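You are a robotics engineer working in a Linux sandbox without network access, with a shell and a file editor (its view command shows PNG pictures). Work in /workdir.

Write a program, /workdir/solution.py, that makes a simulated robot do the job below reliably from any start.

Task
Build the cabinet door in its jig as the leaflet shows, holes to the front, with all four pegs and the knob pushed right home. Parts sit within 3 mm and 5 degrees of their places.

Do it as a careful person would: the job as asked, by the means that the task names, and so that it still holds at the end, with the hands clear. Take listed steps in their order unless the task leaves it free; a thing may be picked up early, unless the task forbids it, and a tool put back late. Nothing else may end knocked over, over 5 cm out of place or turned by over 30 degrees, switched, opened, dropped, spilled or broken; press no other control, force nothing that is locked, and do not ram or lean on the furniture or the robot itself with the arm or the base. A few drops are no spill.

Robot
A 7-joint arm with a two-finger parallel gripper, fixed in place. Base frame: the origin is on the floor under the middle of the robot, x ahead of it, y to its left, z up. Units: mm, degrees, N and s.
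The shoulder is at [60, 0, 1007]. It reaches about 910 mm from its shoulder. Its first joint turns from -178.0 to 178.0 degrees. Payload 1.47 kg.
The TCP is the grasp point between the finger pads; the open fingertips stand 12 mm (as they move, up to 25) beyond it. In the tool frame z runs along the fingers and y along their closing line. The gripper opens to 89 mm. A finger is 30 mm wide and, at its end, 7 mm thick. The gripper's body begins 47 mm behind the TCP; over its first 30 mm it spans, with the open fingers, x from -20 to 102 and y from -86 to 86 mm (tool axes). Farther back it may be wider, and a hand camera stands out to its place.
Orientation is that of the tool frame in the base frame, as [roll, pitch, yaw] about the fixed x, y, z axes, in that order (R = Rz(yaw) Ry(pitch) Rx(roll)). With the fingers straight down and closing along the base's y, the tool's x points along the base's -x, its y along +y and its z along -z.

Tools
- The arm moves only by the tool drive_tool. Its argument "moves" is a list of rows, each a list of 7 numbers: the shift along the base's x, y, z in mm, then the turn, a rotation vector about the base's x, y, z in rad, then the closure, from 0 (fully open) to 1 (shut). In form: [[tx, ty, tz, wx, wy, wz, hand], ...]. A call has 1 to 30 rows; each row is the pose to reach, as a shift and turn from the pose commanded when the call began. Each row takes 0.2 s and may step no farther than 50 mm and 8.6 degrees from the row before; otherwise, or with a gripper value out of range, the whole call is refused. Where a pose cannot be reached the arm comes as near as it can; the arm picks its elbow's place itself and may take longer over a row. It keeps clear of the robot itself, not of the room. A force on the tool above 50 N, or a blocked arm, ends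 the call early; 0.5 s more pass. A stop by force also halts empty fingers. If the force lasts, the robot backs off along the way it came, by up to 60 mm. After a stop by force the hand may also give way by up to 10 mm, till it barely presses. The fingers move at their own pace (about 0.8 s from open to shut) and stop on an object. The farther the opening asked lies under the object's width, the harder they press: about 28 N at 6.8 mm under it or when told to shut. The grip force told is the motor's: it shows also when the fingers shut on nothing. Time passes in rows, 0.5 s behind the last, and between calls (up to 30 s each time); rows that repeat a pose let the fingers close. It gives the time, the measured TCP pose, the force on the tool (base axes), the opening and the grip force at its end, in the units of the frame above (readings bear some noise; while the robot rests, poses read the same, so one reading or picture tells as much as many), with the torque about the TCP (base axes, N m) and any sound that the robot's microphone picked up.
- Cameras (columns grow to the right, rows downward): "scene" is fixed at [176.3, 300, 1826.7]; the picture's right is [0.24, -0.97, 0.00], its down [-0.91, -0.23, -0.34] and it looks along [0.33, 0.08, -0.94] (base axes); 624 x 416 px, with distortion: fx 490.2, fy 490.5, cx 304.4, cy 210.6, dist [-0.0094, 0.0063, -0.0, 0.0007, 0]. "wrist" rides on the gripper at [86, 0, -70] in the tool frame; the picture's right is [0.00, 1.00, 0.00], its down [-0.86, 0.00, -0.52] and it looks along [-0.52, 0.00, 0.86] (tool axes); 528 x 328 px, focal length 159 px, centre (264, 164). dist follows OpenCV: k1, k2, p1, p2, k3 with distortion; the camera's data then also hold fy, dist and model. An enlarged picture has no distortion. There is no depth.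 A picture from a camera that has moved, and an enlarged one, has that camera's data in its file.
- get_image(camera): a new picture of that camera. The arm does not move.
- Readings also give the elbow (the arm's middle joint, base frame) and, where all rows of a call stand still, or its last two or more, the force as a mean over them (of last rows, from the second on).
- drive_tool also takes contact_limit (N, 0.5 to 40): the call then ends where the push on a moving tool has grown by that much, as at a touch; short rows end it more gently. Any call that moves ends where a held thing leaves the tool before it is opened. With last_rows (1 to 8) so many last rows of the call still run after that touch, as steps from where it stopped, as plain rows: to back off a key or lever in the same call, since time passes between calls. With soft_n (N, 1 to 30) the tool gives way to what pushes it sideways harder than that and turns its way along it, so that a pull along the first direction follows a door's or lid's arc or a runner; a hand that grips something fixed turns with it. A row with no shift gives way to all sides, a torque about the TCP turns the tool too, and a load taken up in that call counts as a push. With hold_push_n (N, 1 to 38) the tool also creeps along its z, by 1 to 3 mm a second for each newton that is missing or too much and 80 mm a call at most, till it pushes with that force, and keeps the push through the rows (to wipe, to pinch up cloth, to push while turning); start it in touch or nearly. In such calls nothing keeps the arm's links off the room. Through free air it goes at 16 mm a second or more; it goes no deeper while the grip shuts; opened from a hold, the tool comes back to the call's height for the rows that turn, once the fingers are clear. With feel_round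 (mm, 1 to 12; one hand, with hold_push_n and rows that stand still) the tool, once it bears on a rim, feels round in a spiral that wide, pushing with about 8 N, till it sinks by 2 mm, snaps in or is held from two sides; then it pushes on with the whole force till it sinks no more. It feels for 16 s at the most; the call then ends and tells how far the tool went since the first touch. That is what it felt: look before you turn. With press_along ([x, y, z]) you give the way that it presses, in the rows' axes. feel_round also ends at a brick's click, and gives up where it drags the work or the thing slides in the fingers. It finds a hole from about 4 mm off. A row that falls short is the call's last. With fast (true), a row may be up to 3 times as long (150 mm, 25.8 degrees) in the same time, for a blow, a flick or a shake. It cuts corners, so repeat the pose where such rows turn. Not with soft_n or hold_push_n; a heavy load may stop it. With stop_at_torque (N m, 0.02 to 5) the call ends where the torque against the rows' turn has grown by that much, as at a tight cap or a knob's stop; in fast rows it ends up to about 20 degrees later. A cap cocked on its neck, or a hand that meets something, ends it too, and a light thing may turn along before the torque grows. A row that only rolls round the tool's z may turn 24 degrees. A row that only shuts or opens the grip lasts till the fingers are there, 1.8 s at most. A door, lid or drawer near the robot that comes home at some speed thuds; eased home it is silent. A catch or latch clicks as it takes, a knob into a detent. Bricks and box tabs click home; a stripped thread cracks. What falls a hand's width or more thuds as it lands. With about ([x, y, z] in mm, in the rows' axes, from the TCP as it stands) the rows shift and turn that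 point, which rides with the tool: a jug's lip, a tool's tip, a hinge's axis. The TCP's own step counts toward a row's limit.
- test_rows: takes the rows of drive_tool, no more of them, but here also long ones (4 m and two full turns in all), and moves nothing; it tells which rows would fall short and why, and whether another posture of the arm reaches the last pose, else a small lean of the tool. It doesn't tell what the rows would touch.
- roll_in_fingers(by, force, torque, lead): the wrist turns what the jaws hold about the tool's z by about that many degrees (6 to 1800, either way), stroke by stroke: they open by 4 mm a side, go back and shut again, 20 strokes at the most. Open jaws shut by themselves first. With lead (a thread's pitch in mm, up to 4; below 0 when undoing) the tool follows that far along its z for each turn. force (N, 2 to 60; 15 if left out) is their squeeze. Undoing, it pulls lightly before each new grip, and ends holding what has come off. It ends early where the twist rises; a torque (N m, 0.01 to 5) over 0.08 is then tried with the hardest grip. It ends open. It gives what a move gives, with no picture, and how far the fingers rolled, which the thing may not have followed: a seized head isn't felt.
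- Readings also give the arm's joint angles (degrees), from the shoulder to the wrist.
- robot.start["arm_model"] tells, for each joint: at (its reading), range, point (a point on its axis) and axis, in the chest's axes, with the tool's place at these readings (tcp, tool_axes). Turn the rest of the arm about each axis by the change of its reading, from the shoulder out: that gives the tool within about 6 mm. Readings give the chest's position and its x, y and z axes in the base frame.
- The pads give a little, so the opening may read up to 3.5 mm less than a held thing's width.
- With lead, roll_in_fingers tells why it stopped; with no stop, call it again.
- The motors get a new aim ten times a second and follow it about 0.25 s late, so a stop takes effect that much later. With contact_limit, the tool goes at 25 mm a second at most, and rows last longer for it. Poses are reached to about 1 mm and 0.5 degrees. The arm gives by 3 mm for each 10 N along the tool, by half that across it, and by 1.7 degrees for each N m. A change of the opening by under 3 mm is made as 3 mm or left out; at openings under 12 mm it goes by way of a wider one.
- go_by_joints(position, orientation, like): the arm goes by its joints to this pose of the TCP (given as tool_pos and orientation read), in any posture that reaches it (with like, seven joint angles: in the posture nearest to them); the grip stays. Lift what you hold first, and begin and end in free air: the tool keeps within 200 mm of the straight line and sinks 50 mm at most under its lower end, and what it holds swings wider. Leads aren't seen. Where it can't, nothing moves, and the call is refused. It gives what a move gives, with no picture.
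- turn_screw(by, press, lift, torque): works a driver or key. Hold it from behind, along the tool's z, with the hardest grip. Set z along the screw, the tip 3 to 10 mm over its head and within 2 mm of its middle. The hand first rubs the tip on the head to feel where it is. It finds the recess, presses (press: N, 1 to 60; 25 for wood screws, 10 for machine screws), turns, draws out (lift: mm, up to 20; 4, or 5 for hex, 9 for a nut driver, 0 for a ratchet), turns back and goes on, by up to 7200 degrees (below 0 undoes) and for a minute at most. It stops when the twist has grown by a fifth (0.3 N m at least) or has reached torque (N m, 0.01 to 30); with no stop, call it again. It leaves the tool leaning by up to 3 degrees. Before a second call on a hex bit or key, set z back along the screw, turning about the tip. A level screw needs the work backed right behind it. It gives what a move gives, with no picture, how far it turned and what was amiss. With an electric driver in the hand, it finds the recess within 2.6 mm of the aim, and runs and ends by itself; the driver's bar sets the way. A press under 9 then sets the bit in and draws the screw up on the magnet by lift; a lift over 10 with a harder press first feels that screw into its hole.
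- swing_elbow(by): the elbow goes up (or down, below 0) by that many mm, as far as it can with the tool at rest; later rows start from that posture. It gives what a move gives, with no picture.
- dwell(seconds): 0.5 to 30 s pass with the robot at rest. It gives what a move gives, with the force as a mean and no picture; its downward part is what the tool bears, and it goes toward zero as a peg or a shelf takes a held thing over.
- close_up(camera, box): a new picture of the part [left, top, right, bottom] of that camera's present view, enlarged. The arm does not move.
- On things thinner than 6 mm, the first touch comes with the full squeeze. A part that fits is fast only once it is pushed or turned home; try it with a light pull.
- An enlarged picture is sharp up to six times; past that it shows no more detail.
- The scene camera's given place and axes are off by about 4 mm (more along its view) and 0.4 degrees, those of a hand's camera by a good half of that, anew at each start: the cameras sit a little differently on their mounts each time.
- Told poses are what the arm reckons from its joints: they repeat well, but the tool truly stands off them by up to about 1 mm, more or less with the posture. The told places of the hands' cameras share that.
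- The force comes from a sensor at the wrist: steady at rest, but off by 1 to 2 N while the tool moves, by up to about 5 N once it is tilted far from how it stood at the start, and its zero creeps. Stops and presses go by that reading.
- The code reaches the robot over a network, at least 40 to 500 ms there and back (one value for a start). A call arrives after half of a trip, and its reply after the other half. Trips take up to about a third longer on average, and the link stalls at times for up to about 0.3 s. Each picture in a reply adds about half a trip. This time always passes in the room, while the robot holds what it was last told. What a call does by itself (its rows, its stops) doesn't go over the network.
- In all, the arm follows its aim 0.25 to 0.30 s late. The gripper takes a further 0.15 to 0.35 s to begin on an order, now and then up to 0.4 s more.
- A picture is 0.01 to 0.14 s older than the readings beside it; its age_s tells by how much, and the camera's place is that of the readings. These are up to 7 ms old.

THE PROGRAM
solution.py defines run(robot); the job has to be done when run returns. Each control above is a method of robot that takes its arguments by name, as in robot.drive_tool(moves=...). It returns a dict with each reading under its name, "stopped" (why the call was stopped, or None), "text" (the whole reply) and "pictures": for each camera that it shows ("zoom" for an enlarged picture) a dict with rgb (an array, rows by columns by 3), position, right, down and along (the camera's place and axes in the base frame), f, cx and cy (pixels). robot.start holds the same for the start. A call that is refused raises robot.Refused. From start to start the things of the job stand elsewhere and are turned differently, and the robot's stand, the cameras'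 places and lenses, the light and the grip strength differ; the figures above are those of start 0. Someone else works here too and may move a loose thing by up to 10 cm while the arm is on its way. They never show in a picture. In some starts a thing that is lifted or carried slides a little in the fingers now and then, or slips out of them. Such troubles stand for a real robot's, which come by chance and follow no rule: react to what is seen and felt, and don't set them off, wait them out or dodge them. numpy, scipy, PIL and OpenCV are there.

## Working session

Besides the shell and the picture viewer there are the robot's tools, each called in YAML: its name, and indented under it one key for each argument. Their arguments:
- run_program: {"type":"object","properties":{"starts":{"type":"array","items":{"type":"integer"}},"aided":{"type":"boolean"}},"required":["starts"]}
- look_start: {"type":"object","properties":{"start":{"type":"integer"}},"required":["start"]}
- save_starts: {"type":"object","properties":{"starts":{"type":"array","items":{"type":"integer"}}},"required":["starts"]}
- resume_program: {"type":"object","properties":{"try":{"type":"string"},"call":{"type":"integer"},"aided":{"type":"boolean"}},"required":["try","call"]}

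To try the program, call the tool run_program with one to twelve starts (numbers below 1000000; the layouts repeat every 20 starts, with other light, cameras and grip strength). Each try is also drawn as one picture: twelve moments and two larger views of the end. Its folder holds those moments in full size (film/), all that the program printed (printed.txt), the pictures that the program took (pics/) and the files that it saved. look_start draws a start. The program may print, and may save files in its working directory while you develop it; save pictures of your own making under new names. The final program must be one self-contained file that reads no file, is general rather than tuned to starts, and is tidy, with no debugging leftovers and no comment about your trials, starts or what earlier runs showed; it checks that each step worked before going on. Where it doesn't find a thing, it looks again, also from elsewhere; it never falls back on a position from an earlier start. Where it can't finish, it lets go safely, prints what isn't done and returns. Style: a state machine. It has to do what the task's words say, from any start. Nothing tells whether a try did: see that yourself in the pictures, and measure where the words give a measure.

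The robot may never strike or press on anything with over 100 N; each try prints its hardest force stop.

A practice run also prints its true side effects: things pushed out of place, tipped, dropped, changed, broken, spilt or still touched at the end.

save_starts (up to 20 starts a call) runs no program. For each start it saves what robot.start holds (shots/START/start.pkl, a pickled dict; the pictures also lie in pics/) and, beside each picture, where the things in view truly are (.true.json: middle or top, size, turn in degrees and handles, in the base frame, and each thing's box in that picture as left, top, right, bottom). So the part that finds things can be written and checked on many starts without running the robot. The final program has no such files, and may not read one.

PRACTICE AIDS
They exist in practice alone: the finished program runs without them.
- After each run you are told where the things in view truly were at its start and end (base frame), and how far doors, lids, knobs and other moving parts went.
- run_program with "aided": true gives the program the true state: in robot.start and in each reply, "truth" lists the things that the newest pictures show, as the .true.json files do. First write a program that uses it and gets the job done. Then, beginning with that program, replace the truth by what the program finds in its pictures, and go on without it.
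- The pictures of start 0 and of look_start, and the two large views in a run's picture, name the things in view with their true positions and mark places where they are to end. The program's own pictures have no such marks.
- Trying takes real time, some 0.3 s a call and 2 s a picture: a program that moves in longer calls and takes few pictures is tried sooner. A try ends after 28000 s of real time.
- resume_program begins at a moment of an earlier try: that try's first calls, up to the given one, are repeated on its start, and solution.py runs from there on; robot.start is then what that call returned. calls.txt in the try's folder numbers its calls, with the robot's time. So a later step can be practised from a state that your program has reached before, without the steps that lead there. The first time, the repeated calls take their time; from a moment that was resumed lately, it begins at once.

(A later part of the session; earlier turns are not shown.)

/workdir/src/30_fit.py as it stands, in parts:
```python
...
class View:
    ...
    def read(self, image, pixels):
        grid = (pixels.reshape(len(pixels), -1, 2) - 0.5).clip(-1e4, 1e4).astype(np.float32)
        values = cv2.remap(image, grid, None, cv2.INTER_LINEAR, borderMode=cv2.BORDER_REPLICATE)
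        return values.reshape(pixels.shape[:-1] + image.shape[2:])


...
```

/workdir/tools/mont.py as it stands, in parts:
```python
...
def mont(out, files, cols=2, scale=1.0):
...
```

```bash
cd /workdir && ls -la . src dev tools runs && wc -l src/*
```

```text
.:
total 76
drwxr-xr-x 10 agent agent  4096 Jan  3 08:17 .
drwxr-xr-x 22 root  root   4096 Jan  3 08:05 ..
drwxr-xr-x  2 agent agent  4096 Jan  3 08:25 dev
drwxr-xr-x  2 agent agent  4096 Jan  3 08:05 pics
drwxr-xr-x 16 agent agent  4096 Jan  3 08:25 runs
drwxr-xr-x 22 agent agent  4096 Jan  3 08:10 shots
-rw-r--r--  1 agent agent 32756 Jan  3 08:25 solution.py
drwxr-xr-x  2 agent agent  4096 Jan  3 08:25 src
drwxr-xr-x  3 agent agent  4096 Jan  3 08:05 start0
drwxr-xr-x  2 agent agent  4096 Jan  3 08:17 tools
drwxr-xr-x  2 agent agent  4096 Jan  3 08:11 v

dev:
total 32
drwxr-xr-x  2 agent agent 4096 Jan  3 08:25 .
drwxr-xr-x 10 agent agent 4096 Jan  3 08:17 ..
-rw-r--r--  1 agent agent  577 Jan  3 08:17 draw.py
-rw-r--r--  1 agent agent 1782 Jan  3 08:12 e1.py
-rw-r--r--  1 agent agent 3239 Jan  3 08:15 e2.py
-rw-r--r--  1 agent agent 2535 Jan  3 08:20 e3.py
-rw-r--r--  1 agent agent 2193 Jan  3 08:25 e4.py
-rw-r--r--  1 agent agent 1992 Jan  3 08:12 explore_lib.py

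runs:
total 64
drwxr-xr-x 16 agent agent 4096 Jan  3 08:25 .
drwxr-xr-x 10 agent agent 4096 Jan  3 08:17 ..
drwxr-xr-x  4 agent agent 4096 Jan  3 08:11 002_start0
drwxr-xr-x  4 agent agent 4096 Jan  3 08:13 003_start0
drwxr-xr-x  4 agent agent 4096 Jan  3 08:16 004_start0
drwxr-xr-x  4 agent agent 4096 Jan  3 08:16 004_start3
drwxr-xr-x  4 agent agent 4096 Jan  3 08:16 004_start4
drwxr-xr-x  4 agent agent 4096 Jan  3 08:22 005_start5
drwxr-xr-x  4 agent agent 4096 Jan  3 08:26 006_start1
drwxr-xr-x  4 agent agent 4096 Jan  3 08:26 006_start10
drwxr-xr-x  4 agent agent 4096 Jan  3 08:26 006_start12
drwxr-xr-x  4 agent agent 4096 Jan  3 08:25 006_start14
drwxr-xr-x  4 agent agent 4096 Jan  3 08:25 006_start17
drwxr-xr-x  4 agent agent 4096 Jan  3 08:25 006_start6
drwxr-xr-x  4 agent agent 4096 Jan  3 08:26 006_start7
drwxr-xr-x  4 agent agent 4096 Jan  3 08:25 006_start8

src:
total 52
drwxr-xr-x  2 agent agent 4096 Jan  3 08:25 .
drwxr-xr-x 10 agent agent 4096 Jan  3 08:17 ..
-rw-r--r--  1 agent agent 1651 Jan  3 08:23 10_geom.py
-rw-r--r--  1 agent agent 5845 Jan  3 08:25 20_solids.py
-rw-r--r--  1 agent agent 2755 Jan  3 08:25 25_kit.py
-rw-r--r--  1 agent agent 8921 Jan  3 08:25 30_fit.py
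-rw-r--r--  1 agent agent 1499 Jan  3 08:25 35_hand.py
-rw-r--r--  1 agent agent 3210 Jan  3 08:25 40_kin.py
-rw-r--r--  1 agent agent 6682 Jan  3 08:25 50_arm.py

tools:
total 20
drwxr-xr-x  2 agent agent 4096 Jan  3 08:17 .
drwxr-xr-x 10 agent agent 4096 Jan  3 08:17 ..
-rw-r--r--  1 agent agent  624 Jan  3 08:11 mont.py
-rw-r--r--  1 agent agent 3117 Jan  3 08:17 shapefit.py
-rw-r--r--  1 agent agent  569 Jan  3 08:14 tri.py
   69 src/10_geom.py
  139 src/20_solids.py
   60 src/25_kit.py
  172 src/30_fit.py
   33 src/35_hand.py
   63 src/40_kin.py
  139 src/50_arm.py
  675 total
```

```bash
cd /workdir && cat src/10_geom.py src/20_solids.py src/25_kit.py
```

```text
import functools
import itertools

import cv2
import numpy as np
from scipy import ndimage
from scipy.spatial import ConvexHull
from scipy.spatial.transform import Rotation


# ---------------------------------------------------------------------------
# Poses: 4 x 4 matrices, in mm; angles in degrees
# ---------------------------------------------------------------------------

X, Y, Z = np.eye(3)


def shift(x=0.0, y=0.0, z=0.0):
    pose = np.eye(4)
    pose[:3, 3] = x, y, z
    return pose


def turn(axis, degrees):
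    return nudge([0, 0, 0, *(np.asarray(axis) * degrees)])


def nudge(six):
    """The pose of a shift (first three) and a rotation vector (last three)."""
    pose = shift(*six[:3])
    pose[:3, :3] = cv2.Rodrigues(np.radians(np.array(six[3:], float)))[0]
    return pose


def six_of(pose):
    return np.r_[pose[:3, 3], Rotation.from_matrix(pose[:3, :3]).as_rotvec(degrees=True)]


def inv(pose):
    back = np.eye(4)
    back[:3, :3] = pose[:3, :3].T
    back[:3, 3] = -pose[:3, :3].T @ pose[:3, 3]
    return back


def apply(pose, points):
    return np.asarray(points) @ pose[:3, :3].T + pose[:3, 3]


def frame(x, y, z, origin):
    pose = shift(*origin)
    pose[:3, :3] = Rotation.from_matrix(np.column_stack([x, y, z])).as_matrix()
    return pose


def unit(vector):
    return vector / np.maximum(np.linalg.norm(vector, axis=-1, keepdims=True), 1e-9)


def heading(vector):
    return np.degrees(np.arctan2(vector[1], vector[0]))


def apart(a, b):
    """How far two poses are from each other, in mm and in degrees."""
    six = six_of(inv(a) @ b)
    return np.linalg.norm(six[:3]), np.linalg.norm(six[3:])


# ---------------------------------------------------------------------------
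# Shapes: convex solids, and the edges that a camera sees of them
# ---------------------------------------------------------------------------

class Solid:
    """The convex hull of some corners."""

    def __init__(self, corners):
        hull = ConvexHull(corners)
        self.planes = np.unique(hull.equations.round(5), axis=0)
        edges, sides = [], []
        for face, others in enumerate(hull.neighbors):
            for k, other in enumerate(others):
                normals = hull.equations[[face, other], :3]
                if face < other and normals[0] @ normals[1] < 0.9999:
                    edges.append(hull.points[np.delete(hull.simplices[face], k)])
                    sides.append(normals)
        self.edges, self.sides = np.array(edges), np.array(sides)

    def distance(self, points):
        """About how far points lie outside; below zero inside."""
        return (points @ self.planes[:, :3].T + self.planes[:, 3]).max(axis=-1)

    def hides(self, eye, points, margin):
        at_eye = self.planes[:, :3] @ eye + self.planes[:, 3] - margin
        at_end = points @ self.planes[:, :3].T + self.planes[:, 3] - margin
        crossing = at_eye / (at_eye - at_end + 1e-12)
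        enter = np.where(at_eye > 0, np.where(at_end > 0, 2.0, crossing), 0.0).max(axis=1)
        leave = np.where((at_eye <= 0) & (at_end > 0), crossing, 1.0).min(axis=1)
        return (enter > 0) & (enter < leave)


def box_corners(x, y, z):
    return np.array(list(itertools.product(x, y, z)), float)


def box(x, y, z):
    return Solid(box_corners(x, y, z))


def span(size, middle=0.0):
    return np.array([middle - size / 2, middle + size / 2])


def bevelled(x, y, z, inset, rise):
    """A box that is bevelled round its face at z[1]."""
    narrower = np.array([inset, -inset])
    brim = z[1] - np.sign(z[1] - z[0]) * rise
    return Solid(np.vstack([box_corners(x, y, [z[0], brim]),
                            box_corners(x + narrower, y + narrower, [z[1]])]))


def loop(points):
    return np.stack([points, np.roll(points, -1, axis=0)], axis=1)


def rectangle(x, y, z):
    return loop(box_corners(x, y, z)[[0, 1, 3, 2]])


def ring(radius, y, count=24):
    angles = np.arange(count) * 2 * np.pi / count
    return np.column_stack([radius * np.cos(angles), np.full(count, y), radius * np.sin(angles)])


def spread_along(edges, counts):
    """So many points on each edge, and the edge's direction at each."""
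    edge = np.repeat(np.arange(len(edges)), counts)
    share = (np.arange(len(edge)) - (np.cumsum(counts) - counts)[edge] + 0.5) / counts[edge]
    runs = edges[edge, 1] - edges[edge, 0]
    return edges[edge, 0] + share[:, None] * runs, unit(runs)


class Shape:
    """Solids, and lines on their faces such as the rims of holes."""

    def __init__(self, solids, lines=()):
        self.solids = solids
        self.edges = np.concatenate([solid.edges for solid in solids] + list(lines))
        self.sides = np.concatenate([solid.sides for solid in solids] + [0 * line for line in lines])
        self.crease = np.sum(self.sides[:, 0] * self.sides[:, 1], axis=1) < 0.94
        self.lengths = np.linalg.norm(self.edges[:, 1] - self.edges[:, 0], axis=1)
        self.corners = np.unique(self.edges.reshape(-1, 3), axis=0)
        self.low, self.high = self.corners.min(axis=0), self.corners.max(axis=0)
        self.radius = np.linalg.norm(self.corners, axis=1).max()
        self.skin = np.vstack([self.corners, spread_along(self.edges, (self.lengths / 4).astype(int))[0]])

    def marks(self, spacing, eye):
        """Points on the edges that face an eye, and the edges' directions there."""
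        facing = np.einsum('esk,ek->es', self.sides, eye - self.edges[:, 0]) >= 0
        shown = np.where(self.crease, facing.any(axis=1), facing[:, 0] != facing[:, 1])
        counts = np.maximum(1, np.round((self.lengths[shown] / spacing) ** 0.8))
        return spread_along(self.edges[shown], counts.astype(int))

    def distance(self, points, enough):
        """About how far the nearest of some points lies outside, up to `enough`."""
        near = points[np.all((points > self.low - enough) & (points < self.high + enough), axis=1)]
        return min([enough] + [solid.distance(near).min() for solid in self.solids if len(near)])

    def hides(self, eye, points, margin):
        hidden = np.zeros(len(points), bool)
        for solid in self.solids:
            hidden |= solid.hides(eye, points, margin)
        return hidden


class Thing:
    """A shape at a pose. A camera's mount is a thing without a shape."""

    def __init__(self, shape=None, pose=np.eye(4)):
        self.shape, self.pose = shape, pose

    @property
    def place(self):
        return self.pose[:3, 3]

    @property
    def corners(self):
        return apply(self.pose, self.shape.corners)

    def hides(self, eye, points, margin=-0.08):
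        back = inv(self.pose)
        eye, points = apply(back, eye), apply(back, points)
        near = np.linalg.norm(np.cross(unit(points - eye), eye), axis=1) < self.shape.radius + 5
        hidden = np.zeros(len(points), bool)
        if near.any():
            hidden[near] = self.shape.hides(eye, points[near], margin)
        return hidden

    def clearance(self, others, enough):
        """About how far the nearest of other things is, up to `enough`; below zero if they overlap."""
        for other in others:
            if np.linalg.norm(other.place - self.place) < self.shape.radius + other.shape.radius + enough:
                relative = inv(self.pose) @ other.pose
                enough = self.shape.distance(apply(relative, other.shape.skin), enough)
                enough = other.shape.distance(apply(inv(relative), self.shape.skin), enough)
        return enough


# ---------------------------------------------------------------------------
# The kit. Each part has the axes of the finished door: x to the right,
# y from the front to the back, z up. Fixtures have their origin on the bench.
# ---------------------------------------------------------------------------

BENCH_TOP = 740.0
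RAIL_X = 127.5          # end rails and peg holes, from the middle of a stile
PANEL_X = RAIL_X / 2
HOLE_Z = 7.5            # peg holes, from the middle of a stile toward its groove
KNOB_HOLE = np.array([70.0, 0.0, 4.5])
FACE = -9.5             # the door's front
SIDES = (-1, 1)


def jig_shape():
    solids = [box(span(330), [-40, 45], [0, 40])]
    for side in SIDES:
        solids += [bevelled(span(40, 60 * side), span(18, -19), [40, 64], 2, 3),
                   bevelled(span(40, 60 * side), span(30, 25), [40, 80], 2, 3),
                   bevelled(span(14, 158 * side), span(40), [40, 56], 2, 3)]
    return Shape(solids)


def stile_shape(groove_side, more_lines=()):
    holes = [rectangle(span(8.7, RAIL_X * side), [FACE], span(8.7, HOLE_Z * groove_side)) for side in SIDES]
    groove = rectangle(span(283), span(7), [22.5 * groove_side])
    return Shape([box(span(300), span(19), span(45))], [groove, *holes, *more_lines])


def rail_shape(groove_sides, holed):
    tenons = [bevelled(span(27), span(6), [55 * end, 83 * end], 1.5, 3) for end in SIDES]
    lines = []
    for side in groove_sides:
        lines.append(rectangle([22.5 * side], span(7), span(110))[::2])
        lines += [rectangle([22.5 * side, 14.5 * side], span(7), [55 * end])[1:] for end in SIDES]
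    if holed:
        lines += [rectangle(span(9.3), [3 * side], span(9.3, 70 * end)) for side in SIDES for end in SIDES]
    return Shape([box(span(45), span(19), span(110)), *tenons], lines)


def turned(*profile):
    return Solid(np.vstack([ring(radius, y) for radius, y in profile]))


JIG = jig_shape()
RAIL_RACK = Shape([box(span(80), span(220), [0, 34])])
PANEL_RACK = Shape([box(span(120), span(120), [0, 26])])
TRAY = Shape([box(span(210), span(40), [0, 8]), box([-105, 45], span(16), [8, 22]),
              box([60, 105], span(40), [8, 24])])
HINGE_STILE = stile_shape(1)
KNOB_STILE = stile_shape(-1, [loop(ring(4.6, FACE, 12) + KNOB_HOLE)])
END_RAIL = rail_shape([1], holed=True)
MIDDLE_RAIL = rail_shape(SIDES, holed=False)
PANEL = Shape([box(span(96.4), span(6), span(125))])
PEG = Shape([Solid(np.vstack([box_corners(span(8), span(30), span(8)),
                              box_corners(span(5.3), span(34), span(5.3))]))])
KNOB = Shape([turned((8.2, -20.5), (14, -16.5), (14, -7.5), (7.3, -3.5)), turned((7.3, -3.5), (7.3, 4.5)),
              turned((7.3, 4.5), (9, 8.5)), turned((4.25, 8.5), (4.25, 19.3), (3.2, 20.5))])
```

```bash
cd /workdir && cat src/30_fit.py src/35_hand.py src/40_kin.py src/50_arm.py
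```

```text
# ---------------------------------------------------------------------------
# Measuring: fitting shapes to the edges in pictures
# ---------------------------------------------------------------------------

def doubt(mm, degrees, pivot=np.eye(4)):
    """The doubt about a pose: standard deviations along and about the axes of a pivot on it."""
    axes, lever = pivot[:3, :3], np.cross(pivot[:3, 3], pivot[:3, :3].T).T
    return np.block([[axes * mm, np.radians(lever * degrees)], [0 * axes, axes * degrees]])


class View:
    """A picture with its camera and the robot's parts that stood in the way."""

    def __init__(self, picture, mount, robot_parts=()):
        self.rgb = np.asarray(picture['rgb'])
        self.image = 100 * np.log(cv2.GaussianBlur(self.rgb.astype(np.float32), (0, 0), 0.7) + 25)
        self.told = frame(picture['right'], picture['down'], picture['along'], picture['position'])
        self.mount, self.robot_parts = mount, list(robot_parts)
        self.focal = np.array([picture['f'], picture.get('fy', picture['f'])])
        self.centre = np.array([picture['cx'], picture['cy']])
        self.size = np.array(self.rgb.shape[1::-1])
        slope = np.linalg.norm(np.gradient(cv2.blur(self.image, (1, 7))[::4], axis=1), axis=2)
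        self.grain = max(0.4, float(np.median(slope)))

    @property
    def pose(self):
        return self.told @ self.mount.pose

    def project(self, points):
        """Pixels (counted from the picture's corner) and depths of points."""
        local = apply(inv(self.pose), points)
        depth = np.maximum(local[..., 2], 1e-3)
        return local[..., :2] / depth[..., None] * self.focal + self.centre, depth

    def shows(self, points, things, border=4):
        pixels, depth = self.project(points)
        seen = (depth > 15) & np.all((pixels > border) & (pixels < self.size - border), axis=1)
        for thing in list(things) + self.robot_parts:
            if seen.any():
                seen[seen] = ~thing.hides(self.pose[:3, 3], points[seen])
        return seen

    def read(self, image, pixels):
        grid = (pixels.reshape(len(pixels), -1, 2) - 0.5).clip(-1e4, 1e4).astype(np.float32)
        values = cv2.remap(image, grid, None, cv2.INTER_LINEAR, borderMode=cv2.BORDER_REPLICATE)
        return values.reshape(pixels.shape[:-1] + image.shape[2:])


class Trace:
    """The edges that a view shows within `reach` mm across each visible edge of a thing."""

    PEAKS = 6

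    def __init__(self, view, thing, things, reach):
        self.view, self.thing = view, thing
        eye = apply(inv(thing.pose), view.pose[:3, 3])
        spacing = np.clip(5 * np.linalg.norm(eye) / view.focal[0], thing.shape.radius / 100, 8)
        marks, ways = thing.shape.marks(spacing, eye)
        seen = view.shows(apply(thing.pose, marks), [thing] + [t for t in things if t is not thing])
        self.marks, ways = marks[seen], ways[seen]
        self.count = len(self.marks)
        if not self.count:
            return
        self.pixels, depth = view.project(apply(thing.pose, self.marks))
        along = unit(view.project(apply(thing.pose, self.marks + 0.1 * ways))[0] - self.pixels)
        self.across = along[:, ::-1] * [1, -1]
        self.scale = view.focal[0] / depth                   # pixels a mm
        self.blur = np.hypot(0.45, 0.1 * self.scale)         # pixels by which a true edge may be off
        self._find_peaks(along, np.clip(reach * self.scale, 3, 110))

    def _find_peaks(self, along, reach):
        steps = np.arange(-int(reach.max()) - 3, int(reach.max()) + 4)
        lines = self.pixels[:, None] + steps[:, None] * self.across[:, None]
        profile = np.mean([self.view.read(self.view.image, lines + k * along[:, None])
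                           for k in (-3, -1.5, 0, 1.5, 3)], axis=0)
        slope = np.linalg.norm(np.gradient(profile, axis=1), axis=2)
        usable = (np.abs(steps) <= reach[:, None]) & np.all((lines > 2) & (lines < self.view.size - 2), axis=2)
        peaks = slope * (slope == ndimage.maximum_filter1d(slope, 5, axis=1)) * usable
        best = np.argsort(-peaks, axis=1)[:, :self.PEAKS]
        rows = np.arange(self.count)[:, None]
        left, top, right = (slope[rows, (best + k).clip(0, len(steps) - 1)] for k in (-1, 0, 1))
        self.offsets = steps[best] + np.clip(0.5 * (right - left) / (2 * top - left - right + 1e-6), -0.5, 0.5)
        contrast = peaks[rows, best] / self.view.grain
        self.strengths = np.clip(np.log(contrast / 2 + 1e-6) / 2, 0, 1) ** 0.7

    def misses(self):
        """How far each edge found lies from where the present poses put it, in pixels."""
        pixels = self.view.project(apply(self.thing.pose, self.marks))[0]
        return self.offsets - np.sum((pixels - self.pixels) * self.across, axis=1)[:, None]

    def slopes(self, unknown):
        """How the edges move in the picture as a thing or a mount is nudged."""
        relative = inv(self.view.pose) @ self.thing.pose
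        local = apply(relative, self.marks)
        pull = np.column_stack([self.across, -np.sum(self.across * local[:, :2], axis=1) / local[:, 2]])
        pull *= self.scale[:, None]
        if unknown is self.view.mount:
            return -np.hstack([pull, np.radians(np.cross(local, pull))])
        pull = pull @ relative[:3, :3]
        return np.hstack([pull, np.radians(np.cross(self.marks, pull))]) * (unknown is self.thing)


class Fit:
    """The edges of some things in some views, as a linear problem in the unknown poses.

    `doubts` gives the doubt about each unknown."""

    def __init__(self, views, traced, things, doubts, reach):
        self.doubts, self.support = doubts, 0.0
        traces = [Trace(view, thing, things, reach) for view in views for thing in traced]
        traces = [trace for trace in traces if trace.count]
        self.count = sum(trace.count for trace in traces)
        if not self.count:
            return
        self.misses = np.vstack([trace.misses() for trace in traces])
        self.strengths = np.vstack([trace.strengths for trace in traces])
        self.scale = np.concatenate([trace.scale for trace in traces])
        self.blur = np.concatenate([trace.blur for trace in traces])
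        self.slopes = np.vstack([np.hstack([trace.slopes(unknown) @ spread
                                            for unknown, spread in doubts.items()]) for trace in traces])

    def _match(self, guesses, slack):
        """For each guess and mark: the weight and the miss of the edge that suits it best."""
        width = np.hypot(self.blur, slack * self.scale)
        moved = guesses @ self.slopes.T
        weights = self.strengths * np.exp(-0.25 * ((self.misses - moved[..., None]) / width[:, None]) ** 2)
        return weights.max(axis=2), self.misses[np.arange(self.count), weights.argmax(axis=2)], width

    def settle(self, guesses, slacks, prior):
        """Draw each guess to the edges near it; return the best one."""
        for slack in slacks:
            weights, misses, width = self._match(guesses, slack)
            weighted = (self.slopes * (0.25 * weights / width ** 2)[..., None]).transpose(0, 2, 1)
            normal = weighted @ self.slopes + np.eye(len(prior))
            guesses = np.linalg.solve(normal, weighted @ misses[..., None] + prior[:, None])[..., 0]
        scores = self._match(guesses, 0)[0].sum(axis=1)
        best = np.argmax(scores - 0.5 * np.sum((guesses - prior) ** 2, axis=1))
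        self.support = scores[best] / self.count
        self.covariance = np.linalg.inv(normal[best])
        return guesses[best]

    def search(self, slack):
        """The best of many guesses from all over the range of doubt."""
        guesses = np.random.default_rng(0).normal(size=(600, self.slopes.shape[1]))
        guesses[0] = 0
        scores = np.concatenate([self._match(some, slack)[0].sum(axis=1) for some in np.split(guesses, 20)])
        chosen = guesses[np.r_[0, np.argsort(-scores)[:14]]]
        return self.settle(chosen, slack * np.array([1.5, 1, 1, 0.7, 0.5, 0.35, 0.2, 0.1, 0, 0]), guesses[0])

    def adopt(self, guess):
        for (unknown, spread), six in zip(self.doubts.items(), guess.reshape(-1, 6)):
            unknown.pose = unknown.pose @ nudge(spread @ six)


def measure(views, traced, things, doubts, reach):
    """Move the unknowns till the traced things fit the views; `things` may hide them.

    Returns the last fit, whose `support` is the share of the edges that were found."""
    done = np.zeros(6 * len(doubts))
    for stage, width in enumerate([reach, min(reach, 2.5), 1.0]):
        fit = Fit(views, traced, things, doubts, width)
        if fit.count < 8:
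            break
        if stage == 0:
            guess = fit.search(reach / 8)
        else:
            guess = fit.settle(0 * done[None], width * np.array([0.2, 0.1, 0.05, 0, 0]), -done)
        fit.adopt(guess)
        done += guess
    return fit


# ---------------------------------------------------------------------------
# The hand, in tool axes
# ---------------------------------------------------------------------------

FULL_GAP = 88.8


def fingertip(gap):
    """How far the fingertips stand beyond the TCP: they swing on 55 mm links."""
    return np.sqrt(55 ** 2 - (gap / 2 - 8.9) ** 2) - 30.04


@functools.lru_cache(maxsize=None)
def hand_shape(gap):
    tip, pad = fingertip(gap), gap / 2
    solids = [Solid(np.vstack([box_corners(span(42), span(106), [-45]),
                               box_corners(span(70), span(110), [-125])])),
              Solid(np.vstack([ring(44, z, 8)[:, [0, 2, 1]] for z in (-125, -300)])),
              Solid(np.vstack([box_corners([72, 108], span(28), [-62, -98]),
                               box_corners([36], span(12), [-125])]))]
    for side in SIDES:
        solids += [box(span(31), [side * pad, side * (pad + 7)], [tip - 46, tip]),
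                   box(span(18), [side * (pad + 7), side * (pad + 13)], [tip - 46, tip - 8]),
                   Solid(np.vstack([box_corners(span(30), [side * (pad + 4), side * (pad + 18)], [tip - 40]),
                                    box_corners(span(30), [side * 14, side * (0.6 * pad + 58)], [-62, -95])]))]
    return Shape(solids)


def downward(yaw=0.0, tilt=0.0):
    """The hand pointing down with its camera toward -y, then tilted to point toward +y, then yawed."""
    return turn(Z, yaw) @ turn(X, tilt) @ frame(-Y, -X, -Z, [0, 0, 0])


# ---------------------------------------------------------------------------
# The arm's kinematics
# ---------------------------------------------------------------------------

class Kinematics:
    EASE = np.array([0.1, 0.1, 1.0, 0.1, 0.45, 0.1, 0.05])    # dislike of each joint's departure
    EASY = np.array([0.0, 20.0, 0.0, 100.0, 0.0, 50.0, 0.0])

    def __init__(self, start):
        model = start['arm_model']
        chest = frame(*start['chest axes'], start['chest position'])
        self.at = np.array(model['at'])
        self.low, self.high = np.array(model['range']).T
        self.points = apply(chest, model['point'])
        self.axes = unit(np.array(model['axis'])) @ chest[:3, :3].T
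        self.tool = chest @ frame(*model['tool_axes'], model['tcp'])

    def forward(self, joints):
        """The tool's pose, and a point and the axis of each joint."""
        pose, points, axes = np.eye(4), [], []
        for point, axis, angle in zip(self.points, self.axes, joints - self.at):
            points.append(apply(pose, point))
            axes.append(pose[:3, :3] @ axis)
            step = turn(axis, angle)
            step[:3, 3] = point - step[:3, :3] @ point
            pose = pose @ step
        return pose @ self.tool, np.array(points), np.array(axes)

    def strain(self, joints):
        """Residuals that grow in awkward postures and near the joints' ends, and their slopes."""
        over = joints - np.clip(joints, self.low + 22, self.high - 22)
        residuals = np.r_[self.EASE * (joints - self.EASY), 3 * over]
        return residuals, np.vstack([np.diag(self.EASE), np.diag(3.0 * (over != 0))])

    def solve(self, goal, joints, relax=True):
        """A posture for a pose: the easiest found from these joints, or else the nearest; or None."""
        joints = np.array(joints, float)
        for _ in range(40):
            pose, points, axes = self.forward(joints)
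            miss = np.r_[goal[:3, 3] - pose[:3, 3], 5 * six_of(goal @ inv(pose))[3:]]
            slopes = np.vstack([np.radians(np.cross(axes, pose[:3, 3] - points)).T, 5 * axes.T])
            residuals, eases = self.strain(joints)
            residuals *= relax
            normal = 30 * slopes.T @ slopes + eases.T @ eases + 0.5 * np.eye(7)
            step = np.linalg.solve(normal, 30 * slopes.T @ miss - eases.T @ residuals)
            size = np.abs(step).max()
            joints += step * min(1.0, 25 / max(size, 1e-9))
            if size < 0.2:
                break
        room = np.minimum(joints - self.low, self.high - joints).min()
        return joints if room > (4 if relax else -8) and np.linalg.norm(miss) < 3 else None

    def postures(self, goal):
        """(cost, joints) of the postures that reach a pose, the easiest first."""
        bearing = heading(apply(goal, [0, 0, -200]) - self.points[0])
        found = []
        for roll in (-120, 120):
            joints = self.solve(goal, [bearing, 20, 0, 100, 0, 50, roll])
            if joints is not None and all(np.abs(joints - other).max() > 10 for _, other in found):
                found.append((np.linalg.norm(self.strain(joints)[0]), joints))
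        return sorted(found, key=lambda entry: entry[0])


# ---------------------------------------------------------------------------
# Moving and looking
# ---------------------------------------------------------------------------

class Trouble(Exception):
    """A step did not work."""


class Arm:
    """The robot's moves. `aim` is the pose commanded, `pose` the pose measured."""

    def __init__(self, robot):
        self.robot, self.kinematics = robot, Kinematics(robot.start)
        self.note(robot.start)
        self.aim = self.pose
        self.closure = 0.0
        self.held = None        # the thing in the fingers
        self.in_hand = None     # its pose in tool axes

    def note(self, reply):
        self.pose = shift(*reply['tool_pos'])
        self.pose[:3, :3] = Rotation.from_euler('xyz', reply['orientation'], degrees=True).as_matrix()
        self.joints, self.force = np.array(reply['joint angles']), np.array(reply['ft_force'])
        self.gap = reply['finger_gap']

    def _arrive(self, reply, goal):
        """Take in a move's reply; tell whether the move ran to its end."""
        self.note(reply)
        touched = 'as much as was asked' in (reply['stopped'] or '')
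        if touched:
            way = six_of(inv(self.aim) @ goal)
            share = six_of(inv(self.aim) @ self.pose)[:3] @ way[:3] / max(way[:3] @ way[:3], 1e-6)
            self.aim = self.aim @ nudge(share * way)
        elif reply['stopped'] or 'out of reach' in reply['text']:
            self.aim = self.pose
            raise Trouble(reply['stopped'] or 'a pose is out of reach')
        else:
            self.aim = goal
        if self.held:
            self.held.pose = self.pose @ self.in_hand
        return not touched

    def drive(self, goal, pace=25.0, limit=None):
        """Go straight to a pose at `pace` mm a row; False if a touch of `limit` N ended the move."""
        while True:
            distance, angle = apart(self.aim, goal)
            count = max(1, int(np.ceil(max(distance / pace, angle / 6))))
            end = self.aim @ nudge(six_of(inv(self.aim) @ goal) * min(1, 30 / count))
            way = np.r_[end[:3, 3] - self.aim[:3, 3], six_of(end @ inv(self.aim))[3:]]
            shares = np.linspace(0, 1, min(count, 30) + 1)[1:]
            rows = [[*(way * share).tolist(), self.closure] for share in shares]
            options = {'contact_limit': float(limit)} if limit else {}
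            if not self._arrive(self.robot.drive_tool(moves=rows, **options), end):
                return False
            if count <= 30:
                return True

    def swing(self, goal, joints):
        angles = Rotation.from_matrix(goal[:3, :3]).as_euler('xyz', degrees=True)
        self._arrive(self.robot.go_by_joints(position=goal[:3, 3].tolist(), orientation=angles.tolist(),
                                             like=joints.tolist()), goal)

    def set_gap(self, gap):
        closure = float(np.clip(1 - gap / FULL_GAP, 0, 1))
        if closure != self.closure:
            self.closure = closure
            self.drive(self.aim)

    def hand(self, pose=None, gap=None):
        return Thing(hand_shape(round(self.gap if gap is None else gap)), self.pose if pose is None else pose)

    def links(self, joints):
        """Rough hulls of the upper arm, the forearm and the wrist."""
        pose, points, _ = self.kinematics.forward(joints)
        knees = [points[1], points[3], points[5], apply(pose, [0, 0, -250])]
        lump = 62 * unit(np.vstack([box_corners(SIDES, SIDES, SIDES), np.eye(3), -np.eye(3)]))
        return Thing(Shape([Solid(np.vstack([a + lump, b + lump])) for a, b in zip(knees, knees[1:])]))

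    def clearance(self, poses, things, enough):
        """The least clearance of the hand and what it holds at these poses."""
        for pose in poses:
            enough = self.hand(pose).clearance(things, enough)
            if self.held:
                enough = Thing(self.held.shape, pose @ self.in_hand).clearance(things, enough)
            if enough < 0:
                break
        return enough

    def travel(self, goal, things):
        """Go to a pose through free air: up, across by the joints, and down, as low as things allow."""
        postures = self.kinematics.postures(goal)
        if not postures:
            raise Trouble('a pose is out of reach')
        _, final = min(postures, key=lambda entry: entry[0] + 0.06 * np.abs(entry[1] - self.joints).max())
        heights = sorted([self.aim[2, 3], goal[2, 3]])
        for height in np.r_[heights[0], heights[1] + np.arange(0, 331, 30)]:
            ends = [shift(z=max(0, height - pose[2, 3])) @ pose for pose in (self.aim, goal)]
            first = self.kinematics.solve(ends[0], self.joints, relax=False)
            last = self.kinematics.solve(ends[1], final, relax=False)
            if first is None or last is None:
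                continue
            path = np.linspace(first, last, 3 + int(np.abs((last - first) * [3, 3, 2, 2, 1, 1, 1]).max() / 7))
            if self.clearance([self.kinematics.forward(joints)[0] for joints in path], things, 14) >= 14:
                break
        else:
            raise Trouble('there is no free way')
        if apart(self.aim, ends[0])[0] > 1:
            self.drive(ends[0])
        self.swing(ends[1], last)
        if apart(self.aim, goal)[0] > 1:
            self.drive(goal, 15)


class Eyes:
    def __init__(self, robot, arm):
        self.robot, self.arm = robot, arm
        self.mounts = {'wrist': Thing(), 'scene': Thing()}
        self.whole = {name: View(robot.start['pictures'][name], mount) for name, mount in self.mounts.items()}
        self.on_hand = inv(arm.pose) @ self.whole['wrist'].told

    def look(self, camera, points, border=8.0):
        """An enlarged picture of these points and `border` mm round them."""
        whole = self.whole[camera]
        in_the_way = [self.arm.hand()]
        if camera == 'wrist':
            whole.told = self.arm.pose @ self.on_hand
        else:
            in_the_way.append(self.arm.links(self.arm.joints))
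        pixels, depth = whole.project(np.asarray(points, float))
        room = border * whole.focal[0] / np.maximum(depth[:, None], 50)
        low = (pixels - room).min(axis=0).clip(0, whole.size)
        high = (pixels + room).max(axis=0).clip(0, whole.size)
        half = whole.size / 2 * np.clip(((high - low) / whole.size).max(), 1 / 6, 0.99)
        middle = np.clip((low + high) / 2, half, whole.size - half)
        frame_box = np.r_[middle - half, middle + half].round().astype(int).tolist()
        picture = self.robot.close_up(camera=camera, box=frame_box)['pictures']['zoom']
        return View(picture, self.mounts[camera], in_the_way)
```

```bash
cd /workdir && cat dev/e4.py dev/draw.py tools/mont.py
```

```text
import pickle
def run(robot):
    arm=Arm(robot); eyes=Eyes(robot,arm); log=[]
    T=robot.start['truth']
    mr=[t for t in T if t['name']=='middle rail'][0]
    Bn=shift(*mr['centre'][:2],0)@turn(Z,mr['yaw'])@shift(245,-625,0); J=Bn@shift(0,685,740)
    things=[Thing(Shape([box([-300,330],[-150,50],[0,175])]),J)]
    def keep(name,v):
        log.append(dict(name=name,tool=arm.pose,joints=arm.joints,gap=arm.gap,pic=dict(rgb=v.rgb,right=v.told[:3,0],down=v.told[:3,1],along=v.told[:3,2],position=v.told[:3,3],f=v.focal[0],cx=v.centre[0],cy=v.centre[1])))
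    sc=eyes.whole['scene'].pose; spot=sc[:3,3]+sc[:3,2]*(BENCH_TOP-sc[2,3])/sc[2,2]
    S=turn(Z,heading(spot)-90)@shift(0,560,BENCH_TOP)
    arm.travel(S@shift(0,-20,330)@downward(180,-20),things)
    keep('first',eyes.look('wrist',apply(S,box_corners(span(1100),span(500),[0]))))
    arm.travel(J@shift(40,-120,300)@downward(180,-25),things)
    for x in (-230,60,350): keep('over',eyes.look('wrist',apply(J,box_corners(span(460,x),[-230,70],[0]))))
    keep('scene',eyes.look('scene',apply(J,box_corners([-290,400],[-180,60],[0,170]))))
    def jig():
        for x in (-85,85): keep('jig',eyes.look('wrist',apply(J,box_corners(span(170,x),[-40,45],[0,80]))))
        keep('fingers',eyes.look('wrist',apply(arm.pose,box_corners(span(30),span(106),[-30,12])),5))
    arm.travel(J@shift(0,-50,170)@downward(180,-25),[]); jig()
    arm.travel(J@shift(0,-20,150)@downward(180),[]); jig()
    arm.travel(J@shift(-20,0,170)@downward(-90),[]); jig()
    arm.travel(J@shift(-235,-60,260)@downward(-90),things)
    keep('rails',eyes.look('wrist',apply(J,box_corners(span(45,-245),span(190,-60),[30,172]))))
    keep('scene',eyes.look('scene',apply(J,box_corners([-170,400],[-180,60],[0,130]))))
    arm.travel(J@shift(340,-140,210)@downward(-90),things)
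    keep('scene',eyes.look('scene',apply(J,box_corners([-290,170],[-180,60],[0,170]))))
    keep('tray',eyes.look('wrist',apply(J,box_corners([185,395],[-160,-120],[0,50]))))
    keep('tray',eyes.look('wrist',apply(J,box_corners([350,520],[-200,-60],[0,50]))))
    pickle.dump(dict(log=log,truth=T,J=J,start={k:v for k,v in robot.start.items() if k!='pictures'}),open('log.pkl','wb'))
def overlay(view, traced, things=None, scale=1, grid=True):
    im = cv2.resize(np.ascontiguousarray(view.rgb[..., ::-1]), None, fx=scale, fy=scale, interpolation=cv2.INTER_CUBIC)
    for t in traced:
        tr = Trace(view, t, things if things is not None else traced, 1.0)
        if not tr.count: continue
        w = (tr.strengths*np.exp(-0.25*(tr.offsets/tr.blur[:,None])**2)).max(1)
        for p, x in zip(tr.pixels, w):
            cv2.circle(im, tuple(int(round(c*16)) for c in (p*scale-0.5)), 16, (0,255,0) if x>0.3 else (0,0,255), -1, cv2.LINE_AA, 4)
    return im
import sys, cv2, numpy as np
def mont(out, files, cols=2, scale=1.0):
    ims=[cv2.imread(f) if isinstance(f,str) else f for f in files]
    ims=[cv2.resize(i,None,fx=scale,fy=scale,interpolation=cv2.INTER_CUBIC if scale>1 else cv2.INTER_AREA) for i in ims]
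    h=max(i.shape[0] for i in ims); w=max(i.shape[1] for i in ims)
    rows=(len(ims)+cols-1)//cols
    M=np.zeros((rows*h,cols*w,3),np.uint8)
    for k,i in enumerate(ims):
        M[k//cols*h:k//cols*h+i.shape[0],k%cols*w:k%cols*w+i.shape[1]]=i
    cv2.imwrite(out,M)
if __name__=='__main__':
    mont(sys.argv[1],sys.argv[4:],int(sys.argv[2]),float(sys.argv[3]))
```

```bash
cd /workdir && cat > tools/data.py <<'EOF'
import pickle, glob, sys, time
sys.path.insert(0,'/workdir/tools')
from mont import mont
for f in sorted(glob.glob('/workdir/src/*.py'))+['/workdir/dev/draw.py']:
    exec(compile(open(f).read(),f,'exec'))
np.set_printoptions(precision=2,suppress=True,linewidth=160)
def load(s,run='006'):
    return pickle.load(open(f'/workdir/runs/{run}_start{s}/log.pkl','rb'))
STARTS=[1,6,7,8,10,12,14,17]
EOF
cat > /tmp/a.py <<'EOF'
exec(open('/workdir/tools/data.py').read())
mont('/workdir/v/first.png',[load(s)['log'][0]['pic']['rgb'][...,::-1] for s in STARTS],3,1.0)
d=load(6)
print([(e['name'],e['pic']['rgb'].shape,round(e['pic']['f'])) for e in d['log']])
mont('/workdir/v/all6.png',[e['pic']['rgb'][...,::-1] for e in d['log'][1:]],4,0.75)
print(d['truth'])
EOF
python3 /tmp/a.py
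```

```text
[('first', (328, 528, 3), 177), ('over', (328, 528, 3), 412), ('over', (328, 528, 3), 410), ('over', (328, 528, 3), 407), ('scene', (414, 624, 3), 563), ('jig', (328, 528, 3), 521), ('jig', (328, 528, 3), 515), ('fingers', (328, 528, 3), 322), ('jig', (328, 528, 3), 372), ('jig', (328, 528, 3), 370), ('fingers', (328, 528, 3), 322), ('jig', (328, 528, 3), 295), ('jig', (328, 528, 3), 442), ('fingers', (328, 528, 3), 322), ('rails', (328, 528, 3), 418), ('scene', (414, 624, 3), 666), ('scene', (414, 624, 3), 767), ('tray', (328, 528, 3), 307), ('tray', (328, 528, 3), 549)]
[{'name': 'hinge stile', 'centre': [328.0, 322.0, 762.0], 'size': [300.0, 45.0, 19.0], 'yaw': -43.0, 'tilt': 90, 'foot_top_z': [740.0, 785.0]}, {'name': 'knob stile', 'centre': [258.0, 271.0, 762.0], 'size': [300.0, 45.0, 19.0], 'yaw': -58.0, 'tilt': 90, 'foot_top_z': [740.0, 785.0]}, {'name': 'end rail', 'centre': [106.0, 453.0, 829.0], 'size': [45.0, 166.0, 19.0], 'yaw': -45.0, 'tilt': 90, 'foot_top_z': [746.0, 912.0]}, {'name': 'middle rail', 'centre': [163.0, 509.0, 829.0], 'size': [45.0, 166.0, 19.0], 'yaw': -45.0, 'tilt': 90, 'foot_top_z': [746.0, 912.0]}, {'name': 'end rail', 'centre': [219.0, 566.0, 829.0], 'size': [45.0, 166.0, 19.0], 'yaw': 135.0, 'tilt': 90, 'foot_top_z': [746.0, 912.0]}, {'name': 'door panel', 'centre': [530.0, 163.0, 808.0], 'size': [96.0, 125.0, 6.0], 'yaw': -45.0, 'tilt': 90, 'foot_top_z': [746.0, 871.0]}, {'name': 'door panel', 'centre': [580.0, 212.0, 808.0], 'size': [96.0, 125.0, 6.0], 'yaw': -45.0, 'tilt': 90, 'foot_top_z': [746.0, 871.0]}, {'name': 'square peg', 'centre': [428.0, 136.0, 766.0], 'size': [8.0, 8.0, 34.0], 'yaw': -53.0, 'tilt': 90, 'foot_top_z': [762.0, 770.0]}, {'name': 'square peg', 'centre': [452.0, 104.0, 766.0], 'size': [8.0, 8.0, 34.0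], 'yaw': -44.0, 'tilt': 90, 'foot_top_z': [762.0, 770.0]}, {'name': 'square peg', 'centre': [488.0, 75.0, 766.0], 'size': [8.0, 8.0, 34.0], 'yaw': -44.0, 'tilt': 90, 'foot_top_z': [762.0, 770.0]}, {'name': 'square peg', 'centre': [506.0, 53.0, 766.0], 'size': [8.0, 8.0, 34.0], 'yaw': -45.0, 'tilt': 90, 'foot_top_z': [762.0, 770.0]}, {'name': 'wooden knob', 'centre': [538.0, -22.0, 751.0], 'size': [28.0, 28.0, 41.0], 'yaw': -176.0, 'tilt': 73, 'foot_top_z': [730.0, 773.0]}]
```

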